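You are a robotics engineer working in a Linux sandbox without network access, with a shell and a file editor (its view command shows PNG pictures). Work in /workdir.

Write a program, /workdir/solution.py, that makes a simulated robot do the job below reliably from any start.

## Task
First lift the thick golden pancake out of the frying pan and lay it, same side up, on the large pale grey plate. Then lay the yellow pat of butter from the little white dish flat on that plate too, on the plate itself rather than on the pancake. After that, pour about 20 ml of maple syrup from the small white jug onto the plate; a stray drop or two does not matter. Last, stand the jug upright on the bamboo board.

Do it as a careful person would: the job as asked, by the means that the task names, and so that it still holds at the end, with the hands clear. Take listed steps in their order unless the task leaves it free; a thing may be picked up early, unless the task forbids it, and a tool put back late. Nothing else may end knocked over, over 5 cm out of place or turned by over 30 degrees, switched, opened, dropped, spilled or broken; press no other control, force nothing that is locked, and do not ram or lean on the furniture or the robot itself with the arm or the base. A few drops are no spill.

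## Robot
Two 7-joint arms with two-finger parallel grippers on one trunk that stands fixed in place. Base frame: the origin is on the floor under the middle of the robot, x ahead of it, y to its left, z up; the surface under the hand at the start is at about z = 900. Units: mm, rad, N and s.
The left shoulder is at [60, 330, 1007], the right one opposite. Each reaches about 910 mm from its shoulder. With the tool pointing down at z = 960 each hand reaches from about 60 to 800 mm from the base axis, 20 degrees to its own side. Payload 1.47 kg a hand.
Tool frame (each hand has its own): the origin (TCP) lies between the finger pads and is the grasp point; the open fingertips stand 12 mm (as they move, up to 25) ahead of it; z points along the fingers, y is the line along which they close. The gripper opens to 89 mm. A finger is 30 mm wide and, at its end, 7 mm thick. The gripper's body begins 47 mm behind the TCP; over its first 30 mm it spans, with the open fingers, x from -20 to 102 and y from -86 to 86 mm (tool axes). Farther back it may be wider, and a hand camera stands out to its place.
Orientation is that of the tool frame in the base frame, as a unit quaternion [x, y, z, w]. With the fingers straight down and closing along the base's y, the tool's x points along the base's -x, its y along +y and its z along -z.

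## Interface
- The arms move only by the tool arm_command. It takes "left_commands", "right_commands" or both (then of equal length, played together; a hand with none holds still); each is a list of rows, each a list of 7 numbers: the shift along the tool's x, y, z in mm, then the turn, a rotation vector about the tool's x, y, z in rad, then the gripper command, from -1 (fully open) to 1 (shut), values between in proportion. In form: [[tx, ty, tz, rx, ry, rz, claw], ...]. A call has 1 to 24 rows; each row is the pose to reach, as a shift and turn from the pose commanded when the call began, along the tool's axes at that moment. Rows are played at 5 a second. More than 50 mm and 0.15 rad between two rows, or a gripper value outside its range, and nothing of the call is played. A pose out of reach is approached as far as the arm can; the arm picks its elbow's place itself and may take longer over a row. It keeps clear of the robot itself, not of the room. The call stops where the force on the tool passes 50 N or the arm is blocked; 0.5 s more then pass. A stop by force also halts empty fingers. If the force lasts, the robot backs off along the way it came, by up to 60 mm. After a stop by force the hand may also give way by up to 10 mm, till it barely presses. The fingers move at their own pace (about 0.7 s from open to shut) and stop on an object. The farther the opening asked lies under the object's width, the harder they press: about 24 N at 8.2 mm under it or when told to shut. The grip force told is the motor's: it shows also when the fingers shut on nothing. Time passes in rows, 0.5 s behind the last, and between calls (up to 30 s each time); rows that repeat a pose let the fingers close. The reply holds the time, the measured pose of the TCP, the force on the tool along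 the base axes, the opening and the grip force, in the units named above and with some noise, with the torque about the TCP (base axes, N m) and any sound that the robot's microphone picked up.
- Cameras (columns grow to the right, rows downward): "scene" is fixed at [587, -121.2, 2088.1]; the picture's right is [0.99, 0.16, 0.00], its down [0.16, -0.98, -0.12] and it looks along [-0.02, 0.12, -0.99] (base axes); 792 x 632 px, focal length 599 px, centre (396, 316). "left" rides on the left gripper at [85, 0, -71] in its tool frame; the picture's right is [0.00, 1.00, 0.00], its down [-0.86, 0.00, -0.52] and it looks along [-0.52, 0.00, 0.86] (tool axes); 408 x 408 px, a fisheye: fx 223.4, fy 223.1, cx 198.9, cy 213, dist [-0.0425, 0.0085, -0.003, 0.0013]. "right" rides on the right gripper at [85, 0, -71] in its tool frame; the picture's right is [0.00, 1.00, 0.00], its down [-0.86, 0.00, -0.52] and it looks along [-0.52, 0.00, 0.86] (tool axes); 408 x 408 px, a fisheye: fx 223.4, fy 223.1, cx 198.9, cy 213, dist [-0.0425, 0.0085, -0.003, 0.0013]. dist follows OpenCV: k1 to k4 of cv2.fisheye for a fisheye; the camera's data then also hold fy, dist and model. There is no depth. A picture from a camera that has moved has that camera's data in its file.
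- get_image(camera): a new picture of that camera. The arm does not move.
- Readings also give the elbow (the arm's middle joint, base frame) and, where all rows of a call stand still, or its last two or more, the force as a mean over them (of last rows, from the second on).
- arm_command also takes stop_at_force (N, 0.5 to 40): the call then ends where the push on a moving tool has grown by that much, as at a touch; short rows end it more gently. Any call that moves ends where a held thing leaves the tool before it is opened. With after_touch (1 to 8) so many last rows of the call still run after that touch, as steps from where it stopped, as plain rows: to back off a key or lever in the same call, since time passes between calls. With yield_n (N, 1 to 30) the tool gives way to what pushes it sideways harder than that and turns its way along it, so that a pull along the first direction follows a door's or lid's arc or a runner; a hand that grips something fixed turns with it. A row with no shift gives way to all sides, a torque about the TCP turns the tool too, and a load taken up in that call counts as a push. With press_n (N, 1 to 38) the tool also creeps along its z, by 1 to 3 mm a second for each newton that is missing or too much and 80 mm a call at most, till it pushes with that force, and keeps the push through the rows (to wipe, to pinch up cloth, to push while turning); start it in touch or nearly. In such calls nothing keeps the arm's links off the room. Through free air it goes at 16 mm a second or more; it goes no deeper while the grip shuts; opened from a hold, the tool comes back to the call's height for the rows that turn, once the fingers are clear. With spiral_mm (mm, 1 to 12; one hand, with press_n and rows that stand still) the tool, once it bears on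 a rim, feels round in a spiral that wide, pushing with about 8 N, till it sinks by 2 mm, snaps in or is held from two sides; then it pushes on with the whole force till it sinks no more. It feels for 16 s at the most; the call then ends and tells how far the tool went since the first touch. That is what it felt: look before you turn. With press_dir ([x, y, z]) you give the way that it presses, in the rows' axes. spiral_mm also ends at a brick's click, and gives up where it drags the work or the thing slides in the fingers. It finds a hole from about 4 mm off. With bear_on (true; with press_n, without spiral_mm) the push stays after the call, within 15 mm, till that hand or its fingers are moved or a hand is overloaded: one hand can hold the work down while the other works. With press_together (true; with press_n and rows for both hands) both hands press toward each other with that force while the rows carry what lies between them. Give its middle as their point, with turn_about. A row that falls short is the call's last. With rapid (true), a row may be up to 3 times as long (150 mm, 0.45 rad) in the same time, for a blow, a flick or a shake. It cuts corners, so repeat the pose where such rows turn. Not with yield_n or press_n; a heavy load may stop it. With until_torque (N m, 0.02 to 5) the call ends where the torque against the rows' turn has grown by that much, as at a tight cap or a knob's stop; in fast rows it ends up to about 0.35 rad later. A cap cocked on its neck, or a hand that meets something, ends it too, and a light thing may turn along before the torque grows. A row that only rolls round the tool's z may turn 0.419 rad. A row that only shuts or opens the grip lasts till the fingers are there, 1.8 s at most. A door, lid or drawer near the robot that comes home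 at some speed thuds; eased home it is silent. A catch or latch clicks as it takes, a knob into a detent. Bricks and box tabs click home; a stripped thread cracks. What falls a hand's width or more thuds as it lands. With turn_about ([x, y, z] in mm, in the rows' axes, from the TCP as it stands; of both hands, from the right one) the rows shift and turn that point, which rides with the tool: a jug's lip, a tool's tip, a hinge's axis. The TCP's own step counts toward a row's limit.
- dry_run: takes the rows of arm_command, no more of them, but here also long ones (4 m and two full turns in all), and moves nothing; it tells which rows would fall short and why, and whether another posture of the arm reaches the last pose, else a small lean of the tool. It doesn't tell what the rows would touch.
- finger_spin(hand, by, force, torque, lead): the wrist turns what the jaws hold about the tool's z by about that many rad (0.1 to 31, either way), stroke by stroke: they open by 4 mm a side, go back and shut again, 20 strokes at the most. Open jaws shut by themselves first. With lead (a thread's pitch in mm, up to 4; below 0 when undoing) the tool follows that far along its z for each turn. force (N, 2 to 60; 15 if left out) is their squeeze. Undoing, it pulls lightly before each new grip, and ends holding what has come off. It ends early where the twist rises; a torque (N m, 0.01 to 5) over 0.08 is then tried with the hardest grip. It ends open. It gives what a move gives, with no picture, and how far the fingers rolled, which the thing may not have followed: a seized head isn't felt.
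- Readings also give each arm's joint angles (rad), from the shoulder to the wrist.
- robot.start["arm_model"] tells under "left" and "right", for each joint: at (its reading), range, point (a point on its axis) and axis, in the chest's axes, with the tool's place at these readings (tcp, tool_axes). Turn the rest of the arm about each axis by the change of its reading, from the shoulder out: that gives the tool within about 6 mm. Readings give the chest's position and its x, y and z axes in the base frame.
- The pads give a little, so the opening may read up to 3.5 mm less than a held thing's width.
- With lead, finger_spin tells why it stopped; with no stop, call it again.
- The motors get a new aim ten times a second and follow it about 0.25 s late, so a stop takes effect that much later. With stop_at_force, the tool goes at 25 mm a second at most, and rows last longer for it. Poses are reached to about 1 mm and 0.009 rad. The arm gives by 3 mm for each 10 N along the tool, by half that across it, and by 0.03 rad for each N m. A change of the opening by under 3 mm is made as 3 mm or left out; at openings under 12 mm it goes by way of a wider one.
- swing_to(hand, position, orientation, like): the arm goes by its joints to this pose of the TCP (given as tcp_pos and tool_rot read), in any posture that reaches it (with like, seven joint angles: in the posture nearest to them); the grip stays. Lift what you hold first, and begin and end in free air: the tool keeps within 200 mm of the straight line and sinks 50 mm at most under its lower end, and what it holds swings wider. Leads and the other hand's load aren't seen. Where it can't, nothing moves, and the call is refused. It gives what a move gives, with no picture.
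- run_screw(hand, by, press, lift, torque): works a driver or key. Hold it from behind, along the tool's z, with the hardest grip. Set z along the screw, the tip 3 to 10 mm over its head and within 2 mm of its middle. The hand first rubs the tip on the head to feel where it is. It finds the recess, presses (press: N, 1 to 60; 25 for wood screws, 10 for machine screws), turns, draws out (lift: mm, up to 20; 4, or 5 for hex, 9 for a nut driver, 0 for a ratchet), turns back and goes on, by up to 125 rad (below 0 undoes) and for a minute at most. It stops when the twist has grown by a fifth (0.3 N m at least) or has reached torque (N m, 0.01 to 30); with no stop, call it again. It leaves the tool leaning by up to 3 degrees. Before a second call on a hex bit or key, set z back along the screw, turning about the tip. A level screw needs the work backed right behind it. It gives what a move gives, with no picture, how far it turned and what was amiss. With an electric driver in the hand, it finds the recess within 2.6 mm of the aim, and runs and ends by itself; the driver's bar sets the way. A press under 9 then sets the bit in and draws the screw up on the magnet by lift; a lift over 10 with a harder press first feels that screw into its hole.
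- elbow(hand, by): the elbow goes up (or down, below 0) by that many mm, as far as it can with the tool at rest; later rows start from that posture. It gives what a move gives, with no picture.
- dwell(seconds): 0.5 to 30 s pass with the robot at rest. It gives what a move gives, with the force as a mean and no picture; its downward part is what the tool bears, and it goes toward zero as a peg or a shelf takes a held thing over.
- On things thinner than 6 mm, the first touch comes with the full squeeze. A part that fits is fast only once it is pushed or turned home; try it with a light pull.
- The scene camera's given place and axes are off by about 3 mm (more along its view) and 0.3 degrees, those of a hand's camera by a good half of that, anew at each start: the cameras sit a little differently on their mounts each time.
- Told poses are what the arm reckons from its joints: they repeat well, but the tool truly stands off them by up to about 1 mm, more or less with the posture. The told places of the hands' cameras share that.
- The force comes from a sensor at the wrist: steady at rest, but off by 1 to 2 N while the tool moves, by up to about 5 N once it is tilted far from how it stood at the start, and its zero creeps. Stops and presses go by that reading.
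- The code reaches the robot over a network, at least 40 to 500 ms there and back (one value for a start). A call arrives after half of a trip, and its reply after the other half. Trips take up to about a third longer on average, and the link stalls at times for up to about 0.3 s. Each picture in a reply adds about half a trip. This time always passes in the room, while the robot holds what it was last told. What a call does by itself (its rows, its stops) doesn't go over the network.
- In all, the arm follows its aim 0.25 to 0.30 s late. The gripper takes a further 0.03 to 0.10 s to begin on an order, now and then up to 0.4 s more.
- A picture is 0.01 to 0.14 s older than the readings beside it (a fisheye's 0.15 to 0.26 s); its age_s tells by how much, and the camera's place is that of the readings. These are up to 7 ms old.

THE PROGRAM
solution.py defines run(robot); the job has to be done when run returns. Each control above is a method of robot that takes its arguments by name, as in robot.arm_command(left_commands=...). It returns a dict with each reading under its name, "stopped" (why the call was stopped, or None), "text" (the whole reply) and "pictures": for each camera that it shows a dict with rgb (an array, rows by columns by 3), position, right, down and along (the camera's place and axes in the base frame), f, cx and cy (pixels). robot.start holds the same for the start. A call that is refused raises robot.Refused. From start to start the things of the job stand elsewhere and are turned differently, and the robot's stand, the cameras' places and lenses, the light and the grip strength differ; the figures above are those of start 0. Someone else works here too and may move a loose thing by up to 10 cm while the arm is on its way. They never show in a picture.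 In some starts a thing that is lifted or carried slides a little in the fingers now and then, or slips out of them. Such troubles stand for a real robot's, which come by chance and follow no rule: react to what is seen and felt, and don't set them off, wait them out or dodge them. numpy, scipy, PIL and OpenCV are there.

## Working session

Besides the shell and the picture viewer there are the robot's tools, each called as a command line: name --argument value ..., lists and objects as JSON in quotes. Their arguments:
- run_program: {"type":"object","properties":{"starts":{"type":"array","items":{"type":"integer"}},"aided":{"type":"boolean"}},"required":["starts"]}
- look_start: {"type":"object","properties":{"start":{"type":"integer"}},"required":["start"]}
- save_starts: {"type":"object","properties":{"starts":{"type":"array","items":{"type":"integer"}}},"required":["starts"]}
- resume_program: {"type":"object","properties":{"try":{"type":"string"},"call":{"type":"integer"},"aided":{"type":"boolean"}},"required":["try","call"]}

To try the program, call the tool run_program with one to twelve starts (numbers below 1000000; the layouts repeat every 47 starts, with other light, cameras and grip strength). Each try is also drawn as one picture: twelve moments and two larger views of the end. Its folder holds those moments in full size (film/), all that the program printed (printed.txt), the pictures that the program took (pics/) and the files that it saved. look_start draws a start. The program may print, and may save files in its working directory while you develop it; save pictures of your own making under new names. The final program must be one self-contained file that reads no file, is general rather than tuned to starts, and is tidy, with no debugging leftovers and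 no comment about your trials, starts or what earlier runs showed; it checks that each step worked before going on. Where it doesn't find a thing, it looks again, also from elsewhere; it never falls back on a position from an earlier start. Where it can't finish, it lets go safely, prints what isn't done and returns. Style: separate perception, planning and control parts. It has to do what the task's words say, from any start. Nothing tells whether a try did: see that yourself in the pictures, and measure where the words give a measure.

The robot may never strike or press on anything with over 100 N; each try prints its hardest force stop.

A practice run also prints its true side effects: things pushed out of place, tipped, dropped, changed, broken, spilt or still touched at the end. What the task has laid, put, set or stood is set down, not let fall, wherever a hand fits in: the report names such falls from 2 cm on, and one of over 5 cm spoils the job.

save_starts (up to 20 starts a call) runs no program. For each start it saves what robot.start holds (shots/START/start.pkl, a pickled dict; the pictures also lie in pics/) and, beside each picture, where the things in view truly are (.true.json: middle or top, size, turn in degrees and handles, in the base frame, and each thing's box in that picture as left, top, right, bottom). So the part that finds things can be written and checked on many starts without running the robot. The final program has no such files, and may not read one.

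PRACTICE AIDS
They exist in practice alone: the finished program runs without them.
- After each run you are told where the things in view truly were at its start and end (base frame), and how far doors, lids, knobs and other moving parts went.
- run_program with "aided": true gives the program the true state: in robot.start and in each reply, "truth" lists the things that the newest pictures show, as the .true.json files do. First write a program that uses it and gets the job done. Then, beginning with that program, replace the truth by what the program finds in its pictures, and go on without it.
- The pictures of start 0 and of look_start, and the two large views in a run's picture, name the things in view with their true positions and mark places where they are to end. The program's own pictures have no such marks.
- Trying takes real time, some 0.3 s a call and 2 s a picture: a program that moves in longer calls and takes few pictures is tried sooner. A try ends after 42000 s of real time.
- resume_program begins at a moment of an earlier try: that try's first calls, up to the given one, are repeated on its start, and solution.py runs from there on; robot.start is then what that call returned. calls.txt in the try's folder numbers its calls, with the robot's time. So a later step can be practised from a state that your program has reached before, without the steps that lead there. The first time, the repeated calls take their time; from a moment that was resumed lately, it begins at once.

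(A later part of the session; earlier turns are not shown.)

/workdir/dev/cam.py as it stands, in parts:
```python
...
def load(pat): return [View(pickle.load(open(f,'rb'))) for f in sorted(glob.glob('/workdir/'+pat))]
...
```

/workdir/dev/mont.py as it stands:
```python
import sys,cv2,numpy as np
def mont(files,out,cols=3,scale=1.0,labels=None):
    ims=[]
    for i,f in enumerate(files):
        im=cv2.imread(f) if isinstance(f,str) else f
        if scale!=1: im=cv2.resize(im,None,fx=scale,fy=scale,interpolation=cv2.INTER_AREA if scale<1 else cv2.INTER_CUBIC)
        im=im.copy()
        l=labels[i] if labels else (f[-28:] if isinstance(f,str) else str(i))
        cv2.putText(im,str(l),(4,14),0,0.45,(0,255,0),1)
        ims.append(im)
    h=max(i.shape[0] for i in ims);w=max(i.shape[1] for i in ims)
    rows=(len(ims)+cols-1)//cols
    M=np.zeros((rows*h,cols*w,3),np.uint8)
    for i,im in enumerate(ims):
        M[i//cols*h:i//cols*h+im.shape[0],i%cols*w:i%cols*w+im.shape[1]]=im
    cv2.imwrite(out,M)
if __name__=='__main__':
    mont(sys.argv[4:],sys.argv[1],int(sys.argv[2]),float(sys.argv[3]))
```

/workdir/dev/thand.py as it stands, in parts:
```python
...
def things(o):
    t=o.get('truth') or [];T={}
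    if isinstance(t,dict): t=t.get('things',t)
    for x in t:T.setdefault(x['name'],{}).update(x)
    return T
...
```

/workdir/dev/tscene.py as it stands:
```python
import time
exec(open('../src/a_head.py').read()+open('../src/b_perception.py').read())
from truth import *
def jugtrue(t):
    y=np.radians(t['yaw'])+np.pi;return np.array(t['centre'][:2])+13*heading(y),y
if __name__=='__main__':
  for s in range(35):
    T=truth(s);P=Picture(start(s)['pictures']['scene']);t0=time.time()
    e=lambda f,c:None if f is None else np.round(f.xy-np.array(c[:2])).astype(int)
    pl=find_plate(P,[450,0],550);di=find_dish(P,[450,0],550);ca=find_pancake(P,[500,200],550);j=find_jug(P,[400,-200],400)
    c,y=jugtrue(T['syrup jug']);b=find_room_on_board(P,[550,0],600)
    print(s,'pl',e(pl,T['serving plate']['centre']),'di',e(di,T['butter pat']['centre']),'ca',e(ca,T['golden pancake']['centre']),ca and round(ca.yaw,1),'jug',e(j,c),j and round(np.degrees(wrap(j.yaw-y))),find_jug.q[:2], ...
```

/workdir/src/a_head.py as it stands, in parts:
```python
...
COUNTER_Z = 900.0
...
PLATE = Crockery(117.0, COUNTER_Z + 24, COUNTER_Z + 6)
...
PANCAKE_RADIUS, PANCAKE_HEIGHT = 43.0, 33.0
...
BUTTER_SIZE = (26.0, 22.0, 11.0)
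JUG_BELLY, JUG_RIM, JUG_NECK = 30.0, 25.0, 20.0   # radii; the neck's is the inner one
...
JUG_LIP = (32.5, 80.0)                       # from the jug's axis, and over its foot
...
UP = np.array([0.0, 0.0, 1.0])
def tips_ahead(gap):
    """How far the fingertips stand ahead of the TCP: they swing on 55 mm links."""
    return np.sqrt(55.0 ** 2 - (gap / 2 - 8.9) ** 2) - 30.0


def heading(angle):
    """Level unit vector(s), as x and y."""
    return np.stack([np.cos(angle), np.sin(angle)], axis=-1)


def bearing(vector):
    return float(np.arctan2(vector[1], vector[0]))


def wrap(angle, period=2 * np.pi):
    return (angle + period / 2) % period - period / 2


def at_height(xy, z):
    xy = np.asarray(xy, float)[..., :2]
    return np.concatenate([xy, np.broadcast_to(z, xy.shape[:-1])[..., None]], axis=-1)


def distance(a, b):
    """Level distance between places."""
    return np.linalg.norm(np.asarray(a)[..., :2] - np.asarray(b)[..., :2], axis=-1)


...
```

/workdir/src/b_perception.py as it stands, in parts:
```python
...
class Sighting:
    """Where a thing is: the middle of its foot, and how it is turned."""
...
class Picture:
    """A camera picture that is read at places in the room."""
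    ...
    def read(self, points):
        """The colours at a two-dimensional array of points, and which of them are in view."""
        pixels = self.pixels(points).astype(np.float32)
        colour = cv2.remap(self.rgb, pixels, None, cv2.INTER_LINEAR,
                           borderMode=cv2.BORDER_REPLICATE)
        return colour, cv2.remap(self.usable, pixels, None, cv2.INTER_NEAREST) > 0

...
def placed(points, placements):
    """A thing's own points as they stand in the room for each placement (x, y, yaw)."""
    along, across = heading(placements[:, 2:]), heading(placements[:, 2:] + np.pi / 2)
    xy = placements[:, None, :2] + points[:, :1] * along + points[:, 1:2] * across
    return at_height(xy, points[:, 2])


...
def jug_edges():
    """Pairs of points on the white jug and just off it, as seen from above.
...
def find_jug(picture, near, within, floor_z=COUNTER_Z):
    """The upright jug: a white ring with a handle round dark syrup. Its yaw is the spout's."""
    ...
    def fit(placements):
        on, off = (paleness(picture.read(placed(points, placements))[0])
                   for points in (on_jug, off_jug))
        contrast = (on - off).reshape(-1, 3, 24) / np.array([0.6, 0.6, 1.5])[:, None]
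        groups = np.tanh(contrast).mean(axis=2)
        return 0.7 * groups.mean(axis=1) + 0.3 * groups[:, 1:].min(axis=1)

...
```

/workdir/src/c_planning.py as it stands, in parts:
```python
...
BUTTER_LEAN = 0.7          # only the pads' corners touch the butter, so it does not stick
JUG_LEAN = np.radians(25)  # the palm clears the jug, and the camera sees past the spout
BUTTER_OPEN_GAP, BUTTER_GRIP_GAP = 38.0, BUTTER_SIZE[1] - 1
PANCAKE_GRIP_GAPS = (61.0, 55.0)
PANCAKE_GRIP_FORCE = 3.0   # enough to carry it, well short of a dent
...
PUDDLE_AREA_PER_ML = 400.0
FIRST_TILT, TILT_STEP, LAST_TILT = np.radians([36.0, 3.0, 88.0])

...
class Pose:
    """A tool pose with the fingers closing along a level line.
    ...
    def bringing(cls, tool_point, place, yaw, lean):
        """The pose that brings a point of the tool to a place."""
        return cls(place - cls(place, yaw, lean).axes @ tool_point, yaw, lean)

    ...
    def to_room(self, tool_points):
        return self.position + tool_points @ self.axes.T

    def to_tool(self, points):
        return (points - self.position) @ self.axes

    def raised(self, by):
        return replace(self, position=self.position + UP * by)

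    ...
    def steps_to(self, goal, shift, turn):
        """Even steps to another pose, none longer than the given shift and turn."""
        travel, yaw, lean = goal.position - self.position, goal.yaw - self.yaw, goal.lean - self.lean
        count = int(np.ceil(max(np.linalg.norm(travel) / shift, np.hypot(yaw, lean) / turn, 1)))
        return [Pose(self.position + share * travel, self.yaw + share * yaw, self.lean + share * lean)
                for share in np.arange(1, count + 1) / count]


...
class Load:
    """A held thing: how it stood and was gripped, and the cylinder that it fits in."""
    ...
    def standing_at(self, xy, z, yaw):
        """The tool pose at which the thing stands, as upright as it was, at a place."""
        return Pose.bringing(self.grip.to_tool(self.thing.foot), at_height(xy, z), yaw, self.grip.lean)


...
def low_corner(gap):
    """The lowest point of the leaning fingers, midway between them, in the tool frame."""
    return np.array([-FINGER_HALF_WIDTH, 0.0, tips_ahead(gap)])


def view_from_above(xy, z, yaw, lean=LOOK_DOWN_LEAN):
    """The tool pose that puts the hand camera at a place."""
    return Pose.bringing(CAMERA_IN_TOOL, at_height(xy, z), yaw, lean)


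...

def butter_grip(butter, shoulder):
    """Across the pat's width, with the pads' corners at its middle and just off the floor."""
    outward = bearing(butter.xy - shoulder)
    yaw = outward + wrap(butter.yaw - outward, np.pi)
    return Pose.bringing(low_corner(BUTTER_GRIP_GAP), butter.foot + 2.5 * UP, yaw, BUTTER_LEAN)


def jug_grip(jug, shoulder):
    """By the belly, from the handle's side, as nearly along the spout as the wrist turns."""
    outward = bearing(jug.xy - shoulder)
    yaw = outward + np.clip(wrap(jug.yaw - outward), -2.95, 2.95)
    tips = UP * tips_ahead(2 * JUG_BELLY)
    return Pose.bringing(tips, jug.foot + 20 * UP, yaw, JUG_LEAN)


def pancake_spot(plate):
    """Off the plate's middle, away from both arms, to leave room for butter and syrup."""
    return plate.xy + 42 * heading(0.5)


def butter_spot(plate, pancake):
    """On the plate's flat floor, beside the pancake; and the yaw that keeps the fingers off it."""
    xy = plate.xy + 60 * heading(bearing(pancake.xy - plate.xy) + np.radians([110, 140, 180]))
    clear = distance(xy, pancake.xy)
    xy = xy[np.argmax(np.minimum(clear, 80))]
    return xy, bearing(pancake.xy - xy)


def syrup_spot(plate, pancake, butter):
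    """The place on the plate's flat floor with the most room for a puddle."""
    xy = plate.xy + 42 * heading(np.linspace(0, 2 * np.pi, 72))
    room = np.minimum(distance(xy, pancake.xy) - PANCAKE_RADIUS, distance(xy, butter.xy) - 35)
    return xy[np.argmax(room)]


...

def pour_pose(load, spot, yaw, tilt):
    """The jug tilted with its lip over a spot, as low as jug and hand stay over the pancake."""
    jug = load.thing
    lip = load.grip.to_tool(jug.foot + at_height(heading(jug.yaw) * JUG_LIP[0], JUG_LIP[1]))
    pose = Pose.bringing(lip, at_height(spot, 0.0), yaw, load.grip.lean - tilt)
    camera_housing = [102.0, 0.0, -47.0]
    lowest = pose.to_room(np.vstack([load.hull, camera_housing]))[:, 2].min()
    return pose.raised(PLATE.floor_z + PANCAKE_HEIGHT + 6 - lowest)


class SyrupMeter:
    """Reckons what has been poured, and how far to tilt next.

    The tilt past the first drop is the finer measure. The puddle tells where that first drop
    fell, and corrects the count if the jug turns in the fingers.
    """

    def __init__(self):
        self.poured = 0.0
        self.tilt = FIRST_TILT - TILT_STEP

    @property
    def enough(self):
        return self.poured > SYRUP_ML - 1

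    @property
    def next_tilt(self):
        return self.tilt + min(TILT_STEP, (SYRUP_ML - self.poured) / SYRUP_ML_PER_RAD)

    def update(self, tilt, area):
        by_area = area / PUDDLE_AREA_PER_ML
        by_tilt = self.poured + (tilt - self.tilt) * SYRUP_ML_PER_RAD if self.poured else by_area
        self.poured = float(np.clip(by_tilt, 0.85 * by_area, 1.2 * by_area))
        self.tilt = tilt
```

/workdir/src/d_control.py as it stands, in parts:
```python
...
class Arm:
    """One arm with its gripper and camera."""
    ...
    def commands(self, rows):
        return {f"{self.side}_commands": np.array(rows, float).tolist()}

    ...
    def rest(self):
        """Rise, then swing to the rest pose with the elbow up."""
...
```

run_program --starts '[0,11,13,25,6]' --aided true

```text
start 0: the program ran to its end; ended at 103 s after 99 calls; force stops 0; side effects: none; picture: runs/014_start0/film.png
truly, at the start (base frame, mm): golden pancake middle [749.0, 359.0, 960.0]; serving plate middle [374.0, 162.0, 912.0], turned 180.0 degrees; butter pat middle [370.0, 350.0, 914.0]; syrup jug middle [439.0, -214.0, 940.0], turned -90.0 degrees; bamboo board top [662.0, -160.0, 918.0], turned -90.0 degrees; bamboo board middle [662.0, -160.0, 909.0], turned -90.0 degrees; top kitchen unit drawer middle [497.0, -92.0, 778.0], slid to 0.0 (shut 0.0, open 475.0); fork middle [650.0, -202.0, 929.0], turned -2.0 degrees; butter dish middle [370.0, 350.0, 910.0], turned -90.0 degrees; spoon middle [650.0, -245.0, 927.0], turned 1.0 degrees
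truly, at the end (base frame, mm): golden pancake middle [412.0, 182.0, 922.0]; serving plate middle [374.0, 162.0, 912.0], turned 180.0 degrees; butter pat middle [370.0, 350.0, 914.0]; syrup jug middle [439.0, -214.0, 940.0], turned -90.0 degrees; bamboo board top [662.0, -160.0, 918.0], turned -90.0 degrees; butter dish middle [370.0, 350.0, 910.0], turned -90.0 degrees; back left knob middle [577.0, 525.0, 916.0], turned to 0.0 degrees (shut 0.0, open 160.0); small dark pancake middle [592.0, -528.0, 929.0]; back right knob middle [577.0, 445.0, 916.0], turned to 0.0 degrees (shut 0.0, open 160.0); front left knob middle [577.0, 605.0, 916.0], turned to 0.0 degrees (shut 0.0, open 160.0); front right knob middle [577.0, 365.0, 916.0], turned to 0.0 degrees (shut 0.0, open 160.0); oven mode dial middle [237.0, 655.0, 806.0], turned to 0.0 degrees (shut 0.0, open 270.0); oven temperature dial middle [237.0, 315.0, 806.0], turned to 0.0 degrees (shut 0.0, open 260.0)
truly, parts that move: top kitchen unit drawer slides from 0 (shut) to 475 (open) mm: 0 at the start, 0 to 0 on the way, 0 at the end; back left knob turns from 0 (shut) to 160 (open) degrees: 0 at the start, 0 to 0 on the way, 0 at the end; back right knob turns from 0 (shut) to 160 (open) degrees: 0 at the start, 0 to 0 on the way, 0 at the end; front left knob turns from 0 (shut) to 160 (open) degrees: 0 at the start, 0 to 0 on the way, 0 at the end; front right knob turns from 0 (shut) to 160 (open) degrees: 0 at the start, 0 to 0 on the way, 0 at the end; oven mode dial turns from 0 (shut) to 270 (open) degrees: 0 at the start, 0 to 0 on the way, 0 at the end; oven temperature dial turns from 0 (shut) to 260 (open) degrees: 0 at the start, 0 to 0 on the way, 0 at the end
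Could not lay the butter on the plate: the left arm fell short of its pose
Could not lay the butter on the plate: the left arm fell short of its pose
Could not lay the butter on the plate: the left arm fell short of its pose
Could not lay the butter on the plate: the left arm fell short of its pose
Could not lay the butter on the plate: the left arm fell short of its pose
Not done: lay the butter on the plate; pour the syrup; stand the jug on the board

start 11: the program crashed; ended at 142 s after 95 calls; force stops 0; side effects: syrup jug is still touched; picture: runs/014_start11/film.png
truly, at the start (base frame, mm): golden pancake middle [849.0, 359.0, 960.0]; serving plate middle [481.0, 95.0, 912.0], turned 91.0 degrees; butter pat middle [470.0, 350.0, 914.0]; syrup jug middle [531.0, -207.0, 940.0], turned -165.0 degrees; bamboo board top [762.0, -160.0, 918.0], turned -90.0 degrees; butter dish middle [470.0, 350.0, 910.0], turned -90.0 degrees; oven temperature dial middle [337.0, 315.0, 806.0], turned to 0.0 degrees (shut 0.0, open 260.0)
truly, at the end (base frame, mm): golden pancake middle [518.0, 116.0, 922.0]; serving plate middle [481.0, 95.0, 912.0], turned 91.0 degrees; butter pat middle [431.0, 136.0, 912.0]; syrup jug middle [414.0, 199.0, 1007.0], turned 123.0 degrees; bamboo board top [762.0, -160.0, 918.0], turned -90.0 degrees; butter dish middle [470.0, 350.0, 910.0], turned -90.0 degrees; front right knob middle [677.0, 365.0, 916.0], turned to 0.0 degrees (shut 0.0, open 160.0); back right knob middle [677.0, 445.0, 916.0], turned to 0.0 degrees (shut 0.0, open 160.0); oven mode dial middle [337.0, 655.0, 806.0], turned to 0.0 degrees (shut 0.0, open 270.0); back left knob middle [677.0, 525.0, 916.0], turned to 0.0 degrees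 (shut 0.0, open 160.0)
truly, parts that move: oven temperature dial turns from 0 (shut) to 260 (open) degrees: 0 at the start, 0 to 0 on the way, 0 at the end; oven mode dial turns from 0 (shut) to 270 (open) degrees: 0 at the start, 0 to 0 on the way, 0 at the end; front right knob turns from 0 (shut) to 160 (open) degrees: 0 at the start, 0 to 0 on the way, 0 at the end; top kitchen unit drawer slides from 0 (shut) to 475 (open) mm: 0 at the start, 0 to 0 on the way, 0 at the end; back right knob turns from 0 (shut) to 160 (open) degrees: 0 at the start, 0 to 0 on the way, 0 at the end; back left knob turns from 0 (shut) to 160 (open) degrees: 0 at the start, 0 to 0 on the way, 0 at the end; front left knob turns from 0 (shut) to 160 (open) degrees: 0 at the start, 0 to 0 on the way, 0 at the end; second kitchen unit drawer slides from 0 (shut) to 475 (open) mm: 0 at the start, 0 to 0 on the way, 0 at the end
Could not pour the syrup: the right arm fell short of its pose
Could not pour the syrup: the right arm fell short of its pose
Could not pour the syrup: the right arm fell short of its pose
Could not pour the syrup: the right arm fell short of its pose
Could not pour the syrup: the right arm fell short of its pose
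Traceback (most recent call last):
  File "solution.py", line 1091, in run
    _plain_run(spy)
    ~~~~~~~~~~^^^^^
  File "solution.py", line 1044, in run
    Job(robot).run()
    ~~~~~~~~~~~~~~^^
  File "solution.py", line 1039, in run
    self.right.rest()
    ~~~~~~~~~~~~~~~^^
  File "solution.py", line 713, in rest
    self.move(self.pose.no_lower_than(TRAVEL_Z + 80))
    ~~~~~~~~~^^^^^^^^^^^^^^^^^^^^^^^^^^^^^^^^^^^^^^^^
  File "solution.py", line 684, in move
    raise Setback(f"the {self.side} arm fell short of its pose")
<run_path>.Setback: the right arm fell short of its pose

start 13: the program crashed; ended at 164 s after 104 calls; force stops 0; side effects: syrup jug is still touched; picture: runs/014_start13/film.png
truly, at the start (base frame, mm): golden pancake middle [749.0, 409.0, 960.0]; serving plate middle [390.0, 200.0, 912.0], turned -90.0 degrees; butter pat middle [370.0, 400.0, 914.0]; syrup jug middle [323.0, 9.0, 940.0], turned -12.0 degrees; bamboo board top [662.0, -110.0, 918.0], turned -90.0 degrees; bamboo board middle [662.0, -110.0, 909.0], turned -90.0 degrees; fork middle [650.0, -152.0, 929.0], turned -2.0 degrees; top kitchen unit drawer middle [497.0, -42.0, 778.0], slid to 0.0 (shut 0.0, open 475.0); butter dish middle [370.0, 400.0, 910.0], turned -90.0 degrees; spoon middle [650.0, -195.0, 927.0], turned 1.0 degrees
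truly, at the end (base frame, mm): golden pancake middle [427.0, 220.0, 922.0]; serving plate middle [390.0, 200.0, 912.0], turned -90.0 degrees; butter pat middle [339.0, 239.0, 912.0]; syrup jug middle [306.0, 285.0, 1004.0], turned 154.0 degrees; bamboo board top [662.0, -110.0, 918.0], turned -90.0 degrees; butter dish middle [370.0, 400.0, 910.0], turned -90.0 degrees; front right knob middle [577.0, 415.0, 916.0], turned to 0.0 degrees (shut 0.0, open 160.0); back right knob middle [577.0, 495.0, 916.0], turned to 0.0 degrees (shut 0.0, open 160.0); back left knob middle [577.0, 575.0, 916.0], turned to 0.0 degrees (shut 0.0, open 160.0); front left knob middle [577.0, 655.0, 916.0], turned to 0.0 degrees (shut 0.0, open 160.0)
truly, parts that move: top kitchen unit drawer slides from 0 (shut) to 475 (open) mm: 0 at the start, 0 to 0 on the way, 0 at the end; back right knob turns from 0 (shut) to 160 (open) degrees: 0 at the start, 0 to 0 on the way, 0 at the end; back left knob turns from 0 (shut) to 160 (open) degrees: 0 at the start, 0 to 0 on the way, 0 at the end; front right knob turns from 0 (shut) to 160 (open) degrees: 0 at the start, 0 to 0 on the way, 0 at the end; oven temperature dial turns from 0 (shut) to 260 (open) degrees: 0 at the start, 0 to 0 on the way, 0 at the end; front left knob turns from 0 (shut) to 160 (open) degrees: 0 at the start, 0 to 0 on the way, 0 at the end; oven mode dial turns from 0 (shut) to 270 (open) degrees: 0 at the start, 0 to 0 on the way, 0 at the end
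Could not pour the syrup: stopped in row 6 (right hand): the held thing left the tool; the commanded pose is now the measured one
Could not pour the syrup: the right arm fell short of its pose
Could not pour the syrup: the right arm fell short of its pose
Could not pour the syrup: the right arm fell short of its pose
Could not pour the syrup: the right arm fell short of its pose
Traceback (most recent call last):
  File "solution.py", line 1091, in run
    _plain_run(spy)
    ~~~~~~~~~~^^^^^
  File "solution.py", line 1044, in run
    Job(robot).run()
    ~~~~~~~~~~~~~~^^
  File "solution.py", line 1039, in run
    self.right.rest()
    ~~~~~~~~~~~~~~~^^
  File "solution.py", line 713, in rest
    self.move(self.pose.no_lower_than(TRAVEL_Z + 80))
    ~~~~~~~~~^^^^^^^^^^^^^^^^^^^^^^^^^^^^^^^^^^^^^^^^
  File "solution.py", line 684, in move
    raise Setback(f"the {self.side} arm fell short of its pose")
<run_path>.Setback: the right arm fell short of its pose

start 25: the program crashed; ended at 130 s after 92 calls; force stops 0; side effects: syrup jug is still touched; picture: runs/014_start25/film.png
truly, at the start (base frame, mm): golden pancake middle [799.0, 359.0, 960.0]; serving plate middle [440.0, 150.0, 912.0], turned -90.0 degrees; butter pat middle [420.0, 350.0, 914.0]; syrup jug middle [499.0, -152.0, 940.0], turned 29.0 degrees; bamboo board top [712.0, -160.0, 918.0], turned -90.0 degrees; butter dish middle [420.0, 350.0, 910.0], turned -90.0 degrees; oven temperature dial middle [287.0, 315.0, 806.0], turned to 0.0 degrees (shut 0.0, open 260.0); front right knob middle [627.0, 365.0, 916.0], turned to 0.0 degrees (shut 0.0, open 160.0); top kitchen unit drawer middle [547.0, -92.0, 778.0], slid to 0.0 (shut 0.0, open 475.0); bamboo board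 middle [712.0, -160.0, 909.0], turned -90.0 degrees
truly, at the end (base frame, mm): golden pancake middle [477.0, 169.0, 923.0]; serving plate middle [440.0, 150.0, 912.0], turned -90.0 degrees; butter pat middle [389.0, 192.0, 912.0]; syrup jug middle [396.0, 165.0, 1003.0], turned 93.0 degrees; bamboo board top [712.0, -160.0, 918.0], turned -90.0 degrees; butter dish middle [420.0, 350.0, 910.0], turned -90.0 degrees; oven temperature dial middle [287.0, 315.0, 806.0], turned to 0.0 degrees (shut 0.0, open 260.0); front right knob middle [627.0, 365.0, 916.0], turned to 0.0 degrees (shut 0.0, open 160.0); back right knob middle [627.0, 445.0, 916.0], turned to 0.0 degrees (shut 0.0, open 160.0); oven mode dial middle [287.0, 655.0, 806.0], turned to 0.0 degrees (shut 0.0, open 270.0); back left knob middle [627.0, 525.0, 916.0], turned to 0.0 degrees (shut 0.0, open 160.0); front left knob middle [627.0, 605.0, 916.0], turned to 0.0 degrees (shut 0.0, open 160.0)
truly, parts that move: oven temperature dial turns from 0 (shut) to 260 (open) degrees: 0 at the start, 0 to 0 on the way, 0 at the end; front right knob turns from 0 (shut) to 160 (open) degrees: 0 at the start, 0 to 0 on the way, 0 at the end; top kitchen unit drawer slides from 0 (shut) to 475 (open) mm: 0 at the start, 0 to 0 on the way, 0 at the end; oven mode dial turns from 0 (shut) to 270 (open) degrees: 0 at the start, 0 to 0 on the way, 0 at the end; back left knob turns from 0 (shut) to 160 (open) degrees: 0 at the start, 0 to 0 on the way, 0 at the end; back right knob turns from 0 (shut) to 160 (open) degrees: 0 at the start, 0 to 0 on the way, 0 at the end; front left knob turns from 0 (shut) to 160 (open) degrees: 0 at the start, 0 to 0 on the way, 0 at the end
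Could not pour the syrup: the right arm fell short of its pose
Could not pour the syrup: the right arm fell short of its pose
Could not pour the syrup: the right arm fell short of its pose
Could not pour the syrup: the right arm fell short of its pose
Could not pour the syrup: the right arm fell short of its pose
Traceback (most recent call last):
  File "solution.py", line 1091, in run
    _plain_run(spy)
    ~~~~~~~~~~^^^^^
  File "solution.py", line 1044, in run
    Job(robot).run()
    ~~~~~~~~~~~~~~^^
  File "solution.py", line 1039, in run
    self.right.rest()
    ~~~~~~~~~~~~~~~^^
  File "solution.py", line 713, in rest
    self.move(self.pose.no_lower_than(TRAVEL_Z + 80))
    ~~~~~~~~~^^^^^^^^^^^^^^^^^^^^^^^^^^^^^^^^^^^^^^^^
  File "solution.py", line 684, in move
    raise Setback(f"the {self.side} arm fell short of its pose")
<run_path>.Setback: the right arm fell short of its pose

start 6: the program crashed; ended at 113 s after 88 calls; force stops 0; side effects: syrup jug is still touched; picture: runs/014_start6/film.png
truly, at the start (base frame, mm): golden pancake middle [749.0, 409.0, 960.0]; serving plate middle [362.0, 156.0, 912.0], turned -93.0 degrees; butter pat middle [370.0, 400.0, 914.0]; syrup jug middle [294.0, -39.0, 940.0], turned -84.0 degrees; bamboo board top [662.0, -110.0, 918.0], turned -90.0 degrees; butter dish middle [370.0, 400.0, 910.0], turned -90.0 degrees
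truly, at the end (base frame, mm): golden pancake middle [402.0, 178.0, 922.0]; serving plate middle [362.0, 156.0, 912.0], turned -93.0 degrees; butter pat middle [314.0, 183.0, 912.0]; syrup jug middle [288.0, 255.0, 1008.0], turned 133.0 degrees; bamboo board top [662.0, -110.0, 918.0], turned -90.0 degrees; butter dish middle [370.0, 400.0, 910.0], turned -90.0 degrees; oven temperature dial middle [237.0, 365.0, 806.0], turned to 0.0 degrees (shut 0.0, open 260.0); front right knob middle [577.0, 415.0, 916.0], turned to 0.0 degrees (shut 0.0, open 160.0); back right knob middle [577.0, 495.0, 916.0], turned to 0.0 degrees (shut 0.0, open 160.0); back left knob middle [577.0, 575.0, 916.0], turned to 0.0 degrees (shut 0.0, open 160.0)
truly, parts that move: back right knob turns from 0 (shut) to 160 (open) degrees: 0 at the start, 0 to 0 on the way, 0 at the end; back left knob turns from 0 (shut) to 160 (open) degrees: 0 at the start, 0 to 0 on the way, 0 at the end; front right knob turns from 0 (shut) to 160 (open) degrees: 0 at the start, 0 to 0 on the way, 0 at the end; oven temperature dial turns from 0 (shut) to 260 (open) degrees: 0 at the start, 0 to 0 on the way, 0 at the end; front left knob turns from 0 (shut) to 160 (open) degrees: 0 at the start, 0 to 0 on the way, 0 at the end; oven mode dial turns from 0 (shut) to 270 (open) degrees: 0 at the start, 0 to 0 on the way, 0 at the end; top kitchen unit drawer slides from 0 (shut) to 475 (open) mm: 0 at the start, 0 to 0 on the way, 0 at the end; second kitchen unit drawer slides from 0 (shut) to 475 (open) mm: 0 at the start, 0 to 0 on the way, 0 at the end
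Could not pour the syrup: the right arm fell short of its pose
Could not pour the syrup: the right arm fell short of its pose
Could not pour the syrup: the right arm fell short of its pose
Could not pour the syrup: the right arm fell short of its pose
Could not pour the syrup: the right arm fell short of its pose
Traceback (most recent call last):
  File "solution.py", line 1091, in run
    _plain_run(spy)
    ~~~~~~~~~~^^^^^
  File "solution.py", line 1044, in run
    Job(robot).run()
    ~~~~~~~~~~~~~~^^
  File "solution.py", line 1039, in run
    self.right.rest()
    ~~~~~~~~~~~~~~~^^
  File "solution.py", line 713, in rest
    self.move(self.pose.no_lower_than(TRAVEL_Z + 80))
    ~~~~~~~~~^^^^^^^^^^^^^^^^^^^^^^^^^^^^^^^^^^^^^^^^
  File "solution.py", line 684, in move
    raise Setback(f"the {self.side} arm fell short of its pose")
<run_path>.Setback: the right arm fell short of its pose
```

```bash
cd /workdir; wc -l src/*; sed -n 1,75p runs/014_start0/log.txt | cut -c1-130; grep -n -B8 -A6 "left the tool" runs/014_start13/log.txt | cut -c1-150
```

```text
   82 src/a_head.py
  324 src/b_perception.py
  193 src/c_planning.py
  121 src/d_control.py
  324 src/e_job.py
   47 src/z_debug.py
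 1091 total
1 2.9 rest<rough_places l 300 500 1200 Fz -0.1 gap 88.8 0.0 
2 5.8 rest<rough_places r 299 -501 1200 Fz 0.0 gap 88.8 0.0 
3 PIC 0 scene pancake=749,359,960 plate=374,162,912 pat=370,350,914 jug=439,-214,940/0
    find_plate 373.1 161.3 906 yaw 0  0.12s
4 8.8 travel<inspect_plate l 336 181 1042 Fz 0.3 gap 88.8 0.0 
5 PIC 1 left pancake=749,359,960 plate=374,162,912 pat=370,350,914 jug=439,-214,940/0
    find_plate 374.2 162.5 906 yaw 0  0.02s
6 9.7 travel<inspect_plate l 338 181 1044 Fz 0.3 gap 88.8 0.0 
7 PIC 2 left pancake=749,359,960 plate=374,162,912 pat=370,350,914 jug=439,-214,940/0
    find_plate 374.0 162.7 906 yaw 0  0.02s
8 PIC 3 left pancake=749,359,960 plate=374,162,912 pat=370,350,914 jug=439,-214,940/0
9 10.9 rest<rough_places l 338 182 1110 Fz -0.4 gap 88.8 0.0 
10 12.6 rest<rough_places l 300 500 1200 Fz 0.0 gap 88.8 0.0 
11 PIC 4 scene pancake=749,359,960 plate=374,162,912 pat=370,350,914 jug=439,-214,940/0
    find_pancake 747.4 357.0 944 yaw 0  0.18s
12 16.4 travel<locate_pancake l 706 357 1032 Fz 0.7 gap 88.8 0.1 
13 PIC 5 left pancake=749,359,960 plate=374,162,912 pat=370,350,914 jug=439,-214,940/0
    find_pancake 746.5 359.2 944 yaw 0  0.02s
14 17.3 travel<locate_pancake l 706 359 1036 Fz 0.1 gap 88.8 0.0 
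15 PIC 6 left pancake=749,359,960 plate=374,162,912 pat=370,350,914 jug=439,-214,940/0
    find_pancake 746.2 358.8 944 yaw 0  0.02s
16 dry every row is in reach
17 19.2 pick_pancake<serve_pancake l 746 358 1003 Fz 0.5 gap 88.8 0.1 
18 23.5 pick_pancake<serve_pancake l 746 358 958 Fz 0.9 gap 88.8 0.0 ): the force on the tool changed by as much as 
19 24.2 pick_pancake<serve_pancake l 746 359 959 Fz 0.2 gap 88.8 0.0 
20 26.0 sweep_gap<pick_pancake l 744 360 967 Fz 0.0 gap 59.9 2.5 
21 27.0 sweep_gap<pick_pancake l 745 360 968 Fz -0.4 gap 55.2 2.7 
22 30.4 lay_pancake<serve_pancake l 409 183 970 Fz -0.8 gap 55.2 2.5 
23 31.2 approach<follow_plate l 409 182 970 Fz -0.5 gap 55.2 2.5 
24 PIC 7 left pancake=413,183,961 plate=374,162,912 pat=370,350,914 jug=439,-214,940/0
    find_plate 373.7 161.7 906 yaw 0  0.02s
25 32.1 approach<follow_plate l 409 182 962 Fz -0.5 gap 55.2 2.6 
26 PIC 8 left pancake=414,182,953 plate=374,162,912 pat=370,350,914 jug=439,-214,940/0
    find_plate 374.2 161.8 906 yaw 0  0.02s
27 34.0 set_down<lay_pancake l 409 182 931 Fz 0.2 gap 55.2 2.5 
28 35.0 set_gap<set_down l 409 182 931 Fz 0.0 gap 88.8 0.2 
29 36.8 set_down<lay_pancake l 409 182 984 Fz -0.2 gap 88.8 0.0 
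30 39.4 travel<inspect_plate l 338 181 1042 Fz 0.0 gap 88.8 0.0 
31 PIC 9 left pancake=412,182,922 plate=374,162,912 pat=370,350,914 jug=439,-214,940/0
    find_plate 373.9 162.9 906 yaw 0  0.02s
32 40.3 travel<inspect_plate l 338 182 1044 Fz 0.4 gap 88.8 0.1 
33 PIC 10 left pancake=412,182,922 plate=374,162,912 pat=370,350,914 jug=439,-214,940/0
    find_plate 374.0 162.6 906 yaw 0  0.02s
34 PIC 11 left pancake=412,182,922 plate=374,162,912 pat=370,350,914 jug=439,-214,940/0
    find_pancake 409.9 186.4 906 yaw 0  0.02s
35 41.3 set_gap<locate_butter l 338 182 1044 Fz 0.2 gap 88.8 0.0 
36 42.2 rest<rough_places l 338 182 1110 Fz 0.2 gap 88.8 0.1 
37 44.7 rest<rough_places l 300 500 1200 Fz -0.1 gap 88.8 0.2 
38 PIC 12 scene pancake=412,182,922 plate=374,162,912 pat=370,350,914 jug=439,-214,940/0
    find_dish 368.5 351.2 908 yaw 0  0.07s
39 47.0 travel<locate_butter l 364 350 1020 Fz 0.6 gap 88.8 0.1 
40 PIC 13 left pancake=412,182,922 plate=374,162,912 pat=370,350,914 jug=439,-214,940/0
    find_dish 370.3 350.5 908 yaw 0  0.01s
    find_butter 370.3 351.0 908 yaw 7 [0.37, 0.08, 0.05] 0.20s
41 48.5 travel<locate_butter l 365 351 979 Fz 0.4 gap 88.8 0.1 
42 PIC 14 left pancake=412,182,922 plate=374,162,912 pat=370,350,914 jug=439,-214,940/0
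    find_dish 369.8 350.5 908 yaw 0  0.01s
    find_butter 369.5 351.2 908 yaw 7 [0.4, 0.1, 0.06] 0.18s
43 49.9 set_gap<pick_butter l 365 351 979 Fz 0.5 gap 38.1 0.1 
44 50.9 pick_butter<serve_butter l 365 350 959 Fz 0.5 gap 38.1 0.0 
45 52.9 pick_butter<serve_butter l 365 351 956 Fz 0.5 gap 38.1 0.0 
46 54.0 set_gap<recover l 365 352 956 Fz 0.2 gap 88.8 0.1 
47 55.4 recover l 364 351 1030 Fz 0.5 gap 88.8 0.0 
48 56.2 set_gap<recover r 300 -500 1200 Fz 0.0 gap 88.8 0.1 
49 57.0 recover r 300 -500 1200 Fz 0.1 gap 88.8 0.0 
50 57.8 set_gap<locate_butter l 365 351 1030 Fz 0.0 gap 88.8 0.1 
51 58.5 travel<locate_butter l 365 351 1020 Fz 0.1 gap 88.8 0.0 
52 PIC 15 left pancake=412,182,922 plate=374,162,912 pat=370,350,914 jug=439,-214,940/0
    find_dish 370.0 350.2 908 yaw 0  0.01s
    find_butter 369.8 350.7 908 yaw 5 [0.37, 0.06] 0.13s
53 59.7 travel<locate_butter l 366 350 979 Fz 0.5 gap 88.8 0.1 
54 PIC 16 left pancake=412,182,922 plate=374,162,912 pat=370,350,914 jug=439,-214,940/0
    find_dish 369.5 350.0 908 yaw 0  0.01s
    find_butter 369.5 350.7 908 yaw 7 [0.41, 0.08, 0.06] 0.16s
55 61.2 set_gap<pick_butter l 365 350 979 Fz 0.2 gap 37.5 0.0 
90-    find_jug 304.8 11.6 900 yaw 167 [0.68, 0.29, 0.28, 0.26] 0.10s
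91-67 99.4 travel<hold_jug r 351 1 1025 Fz 0.2 gap 88.7 0.1 
92-68 PIC 23 right pancake=427,220,922 plate=390,200,912 pat=339,239,912 jug=323,9,940/0
93-    find_jug 305.8 11.5 900 yaw 166 [0.69, 0.31, 0.29, 0.26] 0.10s
94-69 101.3 set_gap<hold_jug r 351 1 1026 Fz 0.2 gap 76.0 0.0 
95-70 102.6 hold_jug<pour_syrup r 314 9 1013 Fz -0.3 gap 76.0 0.0 
96-71 106.4 hold_jug<pour_syrup r 314 10 940 Fz 2.2 gap 76.0 0.0 
97-72 108.2 set_gap<hold_jug r 314 10 940 Fz 3.7 gap 59.2 25.9 
98:73 110.1 hold_jug<pour_syrup r 314 9 986 Fz -3.4 gap 48.8 25.0 ): the held thing left the tool; the commanded 
99-74 111.7 set_gap<recover l 300 500 1200 Fz 0.0 gap 88.7 0.0 
100-75 112.8 recover l 300 500 1200 Fz 0.0 gap 88.7 0.0 
101-76 114.3 set_gap<recover r 314 9 986 Fz 0.1 gap 88.4 0.0 
102-77 115.8 recover r 314 9 1030 Fz -0.1 gap 88.4 0.0 
103-78 117.1 rest<rough_places r 314 9 1110 Fz -0.2 gap 88.4 0.1 
104-79 120.1 rest<rough_places r 300 -501 1200 Fz 0.3 gap 88.4 0.1 
```

```bash
cd /workdir/dev; cat > vjug.py <<'EOF'
from thand import *
from mont import mont
A=[]
for f in [f for p in sys.argv[1:] for f in sorted(glob.glob('/workdir/runs/'+p))]:
    d=pickle.load(open(f,'rb'));t=things(d).get('syrup jug');P=Picture(d)
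    if not t or d['read']['right_finger_gap']<70:continue
    c,y=jugtrue(t)
    if distance(P.position,c)>20:continue
    r=find_jug(P,c,50);e=r.xy-c;print(f[14:32],np.round([e@heading(y),e@heading(y+np.pi/2)],1),round(np.degrees(wrap(r.yaw-y))),find_jug.q[:2])
    g=np.arange(-65,45,.4);S,Tt=np.meshgrid(g,np.arange(-40,40,.4))
    pts=np.stack([S.ravel(),Tt.ravel(),np.full(S.size,977.)],1);pl=np.array([[*r.xy,r.yaw]])
    im=P.read(placed(pts,pl).reshape(*S.shape,3))[0][...,::-1].astype(np.uint8).copy()
    for pts,col in zip(jug_edges(),((0,0,255),(255,0,0))):
        for s,tt,z in pts:
            k=(P.position[2]-977)/(P.position[2]-900-z);cv2.circle(im,(int((s*k+65)/.4),int((tt*k+40)/.4)),1,col,-1)
    A.append(im)
mont(A[:12],'/tmp/m.png',6)
EOF
python vjug.py '014*/p*right*pkl' '012*/p001*'
```

```text
014_start11/p022_r [ 3.2 -0.5] 0 [0.74, 0.29]
014_start11/p023_r [ 2.1 -1.1] -1 [0.75, 0.3]
014_start13/p022_r [5.7 1.1] -1 [0.68, 0.27]
014_start13/p023_r [4.5 1.9] 0 [0.69, 0.28]
014_start13/p025_r [5. 2.] 0 [0.75, 0.37]
014_start13/p026_r [4.5 2.4] 0 [0.72, 0.32]
014_start25/p022_r [ 3.7 -0.8] 1 [0.88, 0.3]
014_start25/p023_r [ 4.  -0.5] 0 [0.84, 0.29]
014_start6/p022_ri [1.  0.5] 0 [0.82, 0.39]
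014_start6/p023_ri [1.4 0.8] 1 [0.82, 0.37]
012_start0/p001_ri [ 0.5 -3.1] 0 [0.7, 0.23]
012_start1/p001_ri [-0.7 -0.6] 0 [0.62, 0.31]
012_start2/p001_ri [2.6 1.7] -1 [0.82, 0.28]
012_start3/p001_ri [2.5 0.6] 0 [0.72, 0.3]
```

View /tmp/m.png

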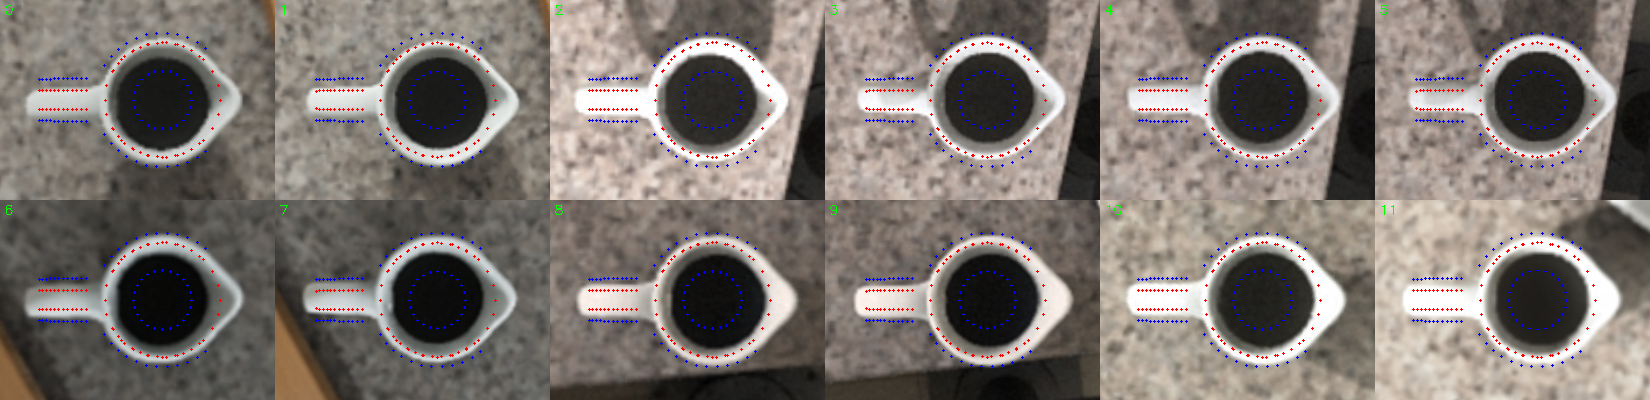

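```bash
cd /workdir/src; python - <<'EOF'
s=open('c_planning.py').read()
s=s.replace("JUG_LEAN = np.radians(25)  # the palm clears the jug, and the camera sees past the spout\n","JUG_LEAN = np.radians(20)  # the palm clears the jug, and the camera stays high as it pours\nJUG_CARRY_Z = COUNTER_Z + 85   # of its foot: over everything, even if it slides down to its neck\n")
s=s.replace("BUTTER_OPEN_GAP, BUTTER_GRIP_GAP = 38.0, BUTTER_SIZE[1] - 1\n","BUTTER_OPEN_GAP = 42.0\n")
s=s.replace("FIRST_TILT, TILT_STEP, LAST_TILT = np.radians([36.0, 3.0, 88.0])","SAFE_TILT, TILT_STEP, LAST_TILT = np.radians([30.0, 3.0, 85.0])")
s=s.replace("self.tilt = FIRST_TILT - TILT_STEP","self.tilt = SAFE_TILT")
a=s.index('def butter_grip');b=s.index('def pancake_spot')
s=s[:a]+'''def butter_grip(butter, shoulder):
    """A pose with the pads' corners at the pat's middle and just off the floor, and the opening.

    The hand leans in from the side, which keeps the wrist away from the shoulder.
    """
    sideways = bearing(butter.xy - shoulder) - np.pi / 2
    quarter_turns = round((sideways - butter.yaw) / (np.pi / 2))
    gap = BUTTER_SIZE[1 - quarter_turns % 2] - 1
    yaw = butter.yaw + quarter_turns * np.pi / 2
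    return Pose.bringing(low_corner(gap), butter.foot + 2.5 * UP, yaw, BUTTER_LEAN), gap


def jug_grip(jug, shoulder):
    """By the belly, from the handle's side, as nearly along the spout as the wrist turns."""
    outward = bearing(jug.xy - shoulder)
    yaw = outward + np.clip(wrap(jug.yaw - outward), -2.95, 2.95)
    tips = UP * tips_ahead(2 * JUG_BELLY)
    return Pose.bringing(tips, jug.foot + 22.5 * UP, yaw, JUG_LEAN)


def jug_facing(load, xy, shoulder):
    """The carried jug held short of a place, so that the camera sees that place past it."""
    yaw = bearing(xy - shoulder)
    return load.standing_at(xy - 135 * heading(yaw), JUG_CARRY_Z, yaw)


'''+s[b:]
a=s.index('def butter_spot');b=s.index('def syrup_spot')
s=s[:a]+'''def butter_spot(plate, pancake):
    """On the plate's flat floor, far enough round from the pancake for the fingers to fit."""
    xy = plate.xy + 60 * heading(bearing(pancake.xy - plate.xy) + np.radians([115, 130, 150, 180]))
    return xy[np.argmax(np.minimum(distance(xy, pancake.xy), 84))]


'''+s[b:]
a=s.index('def pour_pose');b=s.index('class SyrupMeter')
s=s[:a]+'''def pour_pose(load, spot, shoulder, tilt):
    """The jug tilted with its lip over a spot, as low as jug and hand stay over the pancake.

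    The spout points back across the arm, so that the wrist comes nearer as the jug tips.
    """
    jug = load.thing
    lip = load.grip.to_tool(jug.foot + at_height(heading(jug.yaw) * JUG_LIP[0], JUG_LIP[1]))
    yaw = bearing(spot - shoulder) - np.radians(115)
    pose = Pose.bringing(lip, at_height(spot, 0.0), yaw, load.grip.lean - tilt)
    camera_housing = [102.0, 0.0, -47.0]
    lowest = pose.to_room(np.vstack([load.hull, camera_housing]))[:, 2].min()
    return pose.raised(PLATE.floor_z + PANCAKE_HEIGHT + 6 - lowest)


'''+s[b:]
open('c_planning.py','w').write(s)
EOF
cat > /tmp/reach.py <<'EOF'

def run(robot):
    L,R=Arm(robot,'left'),Arm(robot,'right');L.rest();R.rest()
    rng=np.random.default_rng(1);log=open('reach.txt','w')
    def dry(arm,way):
        path=[arm.pose]
        idx=[]
        for i,w in enumerate(way):
            st=path[-1].steps_to(w,900,1.05);path+=st;idx+=[i]*len(st)
        rows=np.array(arm.rows(path[1:25]));prev=np.zeros(3)
        for r in rows:
            v=r[3:6];n=np.linalg.norm(v)+1e-9
            prev=min((v*(1+2*np.pi*k/n) for k in(-1,0,1)),key=lambda u:np.linalg.norm(u-prev));r[3:6]=prev
        try:t=robot.dry_run(**arm.commands(rows))['text']
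        except robot.Refused as e:t='short REFUSED '+str(e)
        return None if 'short' not in t else t[28:190]+' '+''.join(map(str,idx))
    bad=0
    for i in range(110):
        jug=Sighting(np.array([rng.uniform(290,560),rng.uniform(-400,40)]),900.,rng.uniform(-np.pi,np.pi))
        if i%4==0: jug=replace(jug,yaw=bearing(jug.xy-R.shoulder)+np.pi+rng.uniform(-.3,.3))
        pl=Sighting(np.array([rng.uniform(320,530),rng.uniform(0,250)]),906.)
        g=jug_grip(jug,R.shoulder);load=Load(jug,g,30,80);spot=pl.xy+42*heading(-1.9)
        bo=np.array([rng.uniform(590,700),rng.uniform(-60,50)])
        way=[view_from_above(jug.xy,1160,g.yaw,JUG_LEAN),g,g.raised(85),jug_facing(load,pl.xy,R.shoulder)]+[pour_pose(load,spot,R.shoulder,np.radians(t)) for t in(30,80,30)]+[jug_facing(load,bo,R.shoulder),load.standing_at(bo,918,bearing(bo-R.shoulder))]
        t=dry(R,way)
        if t:bad+=1;print('J',jug.xy.round(),round(np.degrees(wrap(jug.yaw-bearing(jug.xy-R.shoulder)))),pl.xy.round(),bo.round(),t,file=log)
    print('jug bad',bad);bad=0
    for i in range(60):
        bu=Sighting(np.array([rng.uniform(300,540),rng.uniform(220,490)]),908.,rng.uniform(-1.57,1.57))
        pl=Sighting(np.array([rng.uniform(320,530),rng.uniform(0,250)]),906.)
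        g,gap=butter_grip(bu,L.shoulder);load=Load(bu,g,18,11);xy=pl.xy+60*heading(2.5)
        q=load.standing_at(xy,906,bearing(xy-L.shoulder)-1.3)
        t=dry(L,[g.raised(80),g,g.raised(40),q.raised(42),q,q.raised(40),view_from_above(pl.xy,1146,bearing(pl.xy-L.shoulder))])
        if t:bad+=1;print('B',bu.xy.round(),round(np.degrees(g.yaw-bearing(bu.xy-L.shoulder))),pl.xy.round(),t,file=log)
    print('butter bad',bad);log.close()
EOF
cat a_head.py b_perception.py c_planning.py d_control.py /tmp/reach.py > ../solution.py
```

```text
(no output)
```

run_program --starts '[0]' --aided true

```text
start 0: the program ran to its end; ended at 15 s after 172 calls; force stops 0; side effects: none; picture: runs/015_start0/film.png
truly, at the start (base frame, mm): golden pancake middle [749.0, 359.0, 960.0]; serving plate middle [374.0, 162.0, 912.0], turned 180.0 degrees; butter pat middle [370.0, 350.0, 914.0]; syrup jug middle [439.0, -214.0, 940.0], turned -90.0 degrees; bamboo board top [662.0, -160.0, 918.0], turned -90.0 degrees; bamboo board middle [662.0, -160.0, 909.0], turned -90.0 degrees; top kitchen unit drawer middle [497.0, -92.0, 778.0], slid to 0.0 (shut 0.0, open 475.0); fork middle [650.0, -202.0, 929.0], turned -2.0 degrees; butter dish middle [370.0, 350.0, 910.0], turned -90.0 degrees; spoon middle [650.0, -245.0, 927.0], turned 1.0 degrees
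truly, at the end (base frame, mm): golden pancake middle [749.0, 359.0, 960.0]; serving plate middle [374.0, 162.0, 912.0], turned 180.0 degrees; butter pat middle [370.0, 350.0, 914.0]; syrup jug middle [439.0, -214.0, 940.0], turned -90.0 degrees; bamboo board top [662.0, -160.0, 918.0], turned -90.0 degrees; butter dish middle [370.0, 350.0, 910.0], turned -90.0 degrees; back left knob middle [577.0, 525.0, 916.0], turned to 0.0 degrees (shut 0.0, open 160.0); small dark pancake middle [592.0, -528.0, 929.0]; back right knob middle [577.0, 445.0, 916.0], turned to 0.0 degrees (shut 0.0, open 160.0); front left knob middle [577.0, 605.0, 916.0], turned to 0.0 degrees (shut 0.0, open 160.0); front right knob middle [577.0, 365.0, 916.0], turned to 0.0 degrees (shut 0.0, open 160.0); oven mode dial middle [237.0, 655.0, 806.0], turned to 0.0 degrees (shut 0.0, open 270.0); oven temperature dial middle [237.0, 315.0, 806.0], turned to 0.0 degrees (shut 0.0, open 260.0)
truly, parts that move: top kitchen unit drawer slides from 0 (shut) to 475 (open) mm: 0 at the start, 0 to 0 on the way, 0 at the end; back left knob turns from 0 (shut) to 160 (open) degrees: 0 at the start, 0 to 0 on the way, 0 at the end; back right knob turns from 0 (shut) to 160 (open) degrees: 0 at the start, 0 to 0 on the way, 0 at the end; front left knob turns from 0 (shut) to 160 (open) degrees: 0 at the start, 0 to 0 on the way, 0 at the end; front right knob turns from 0 (shut) to 160 (open) degrees: 0 at the start, 0 to 0 on the way, 0 at the end; oven mode dial turns from 0 (shut) to 270 (open) degrees: 0 at the start, 0 to 0 on the way, 0 at the end; oven temperature dial turns from 0 (shut) to 260 (open) degrees: 0 at the start, 0 to 0 on the way, 0 at the end
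jug bad 7
butter bad 0
```

```bash
cd /workdir; cut -c1-230 runs/015_start0/reach.txt | sed 's/, [0-9, ]* (/.. (/' | head -40
```

```text
J [ 552. -173.] -176 [483. 153.] [691. -56.]  row 3 (row 3: the arm is stretched; short by 17.0 mm and 0.087 rad; another posture of the arm reaches the last pose) 0001233334456778
J [ 540. -126.] -161 [344. 116.] [600.   9.]  row 3 (row 3: the arm is stretched; short by 17.0 mm and 0.087 rad; another posture of the arm reaches the last pose) 0001233334456778
J [551. -96.] 175 [518. 203.] [698. -38.]  row 4.. (row 4: the arm is stretched; short by 46.0 mm and 0.279 rad; another posture of the arm reaches the last pose) 0000123334456778
J [498.  18.] -137 [354.  87.] [599.  11.]  row 2 (row 2: the arm is stretched; short by 27.0 mm and 0.07 rad; another posture of the arm reaches the last pose) 00123334456778
J [ 390. -153.] -168 [514. 234.] [655.  -5.]  row 11 (row 11: the arm is stretched; short by 17.0 mm and 0.244 rad; another posture of the arm reaches the last pose) 0001233334456778
J [ 322. -169.] 76 [507. 245.] [630. -32.]  row 7.. (row 7: the arm is stretched; short by 24.0 mm and 0.349 rad; another posture of the arm reaches the last pose) 001234456778
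J [549. -46.] 172 [523.  99.] [613. -13.]  row 4.. (row 4: the arm is stretched; short by 67.0 mm and 0.401 rad; another posture of the arm reaches the last pose) 00001233344456778
```

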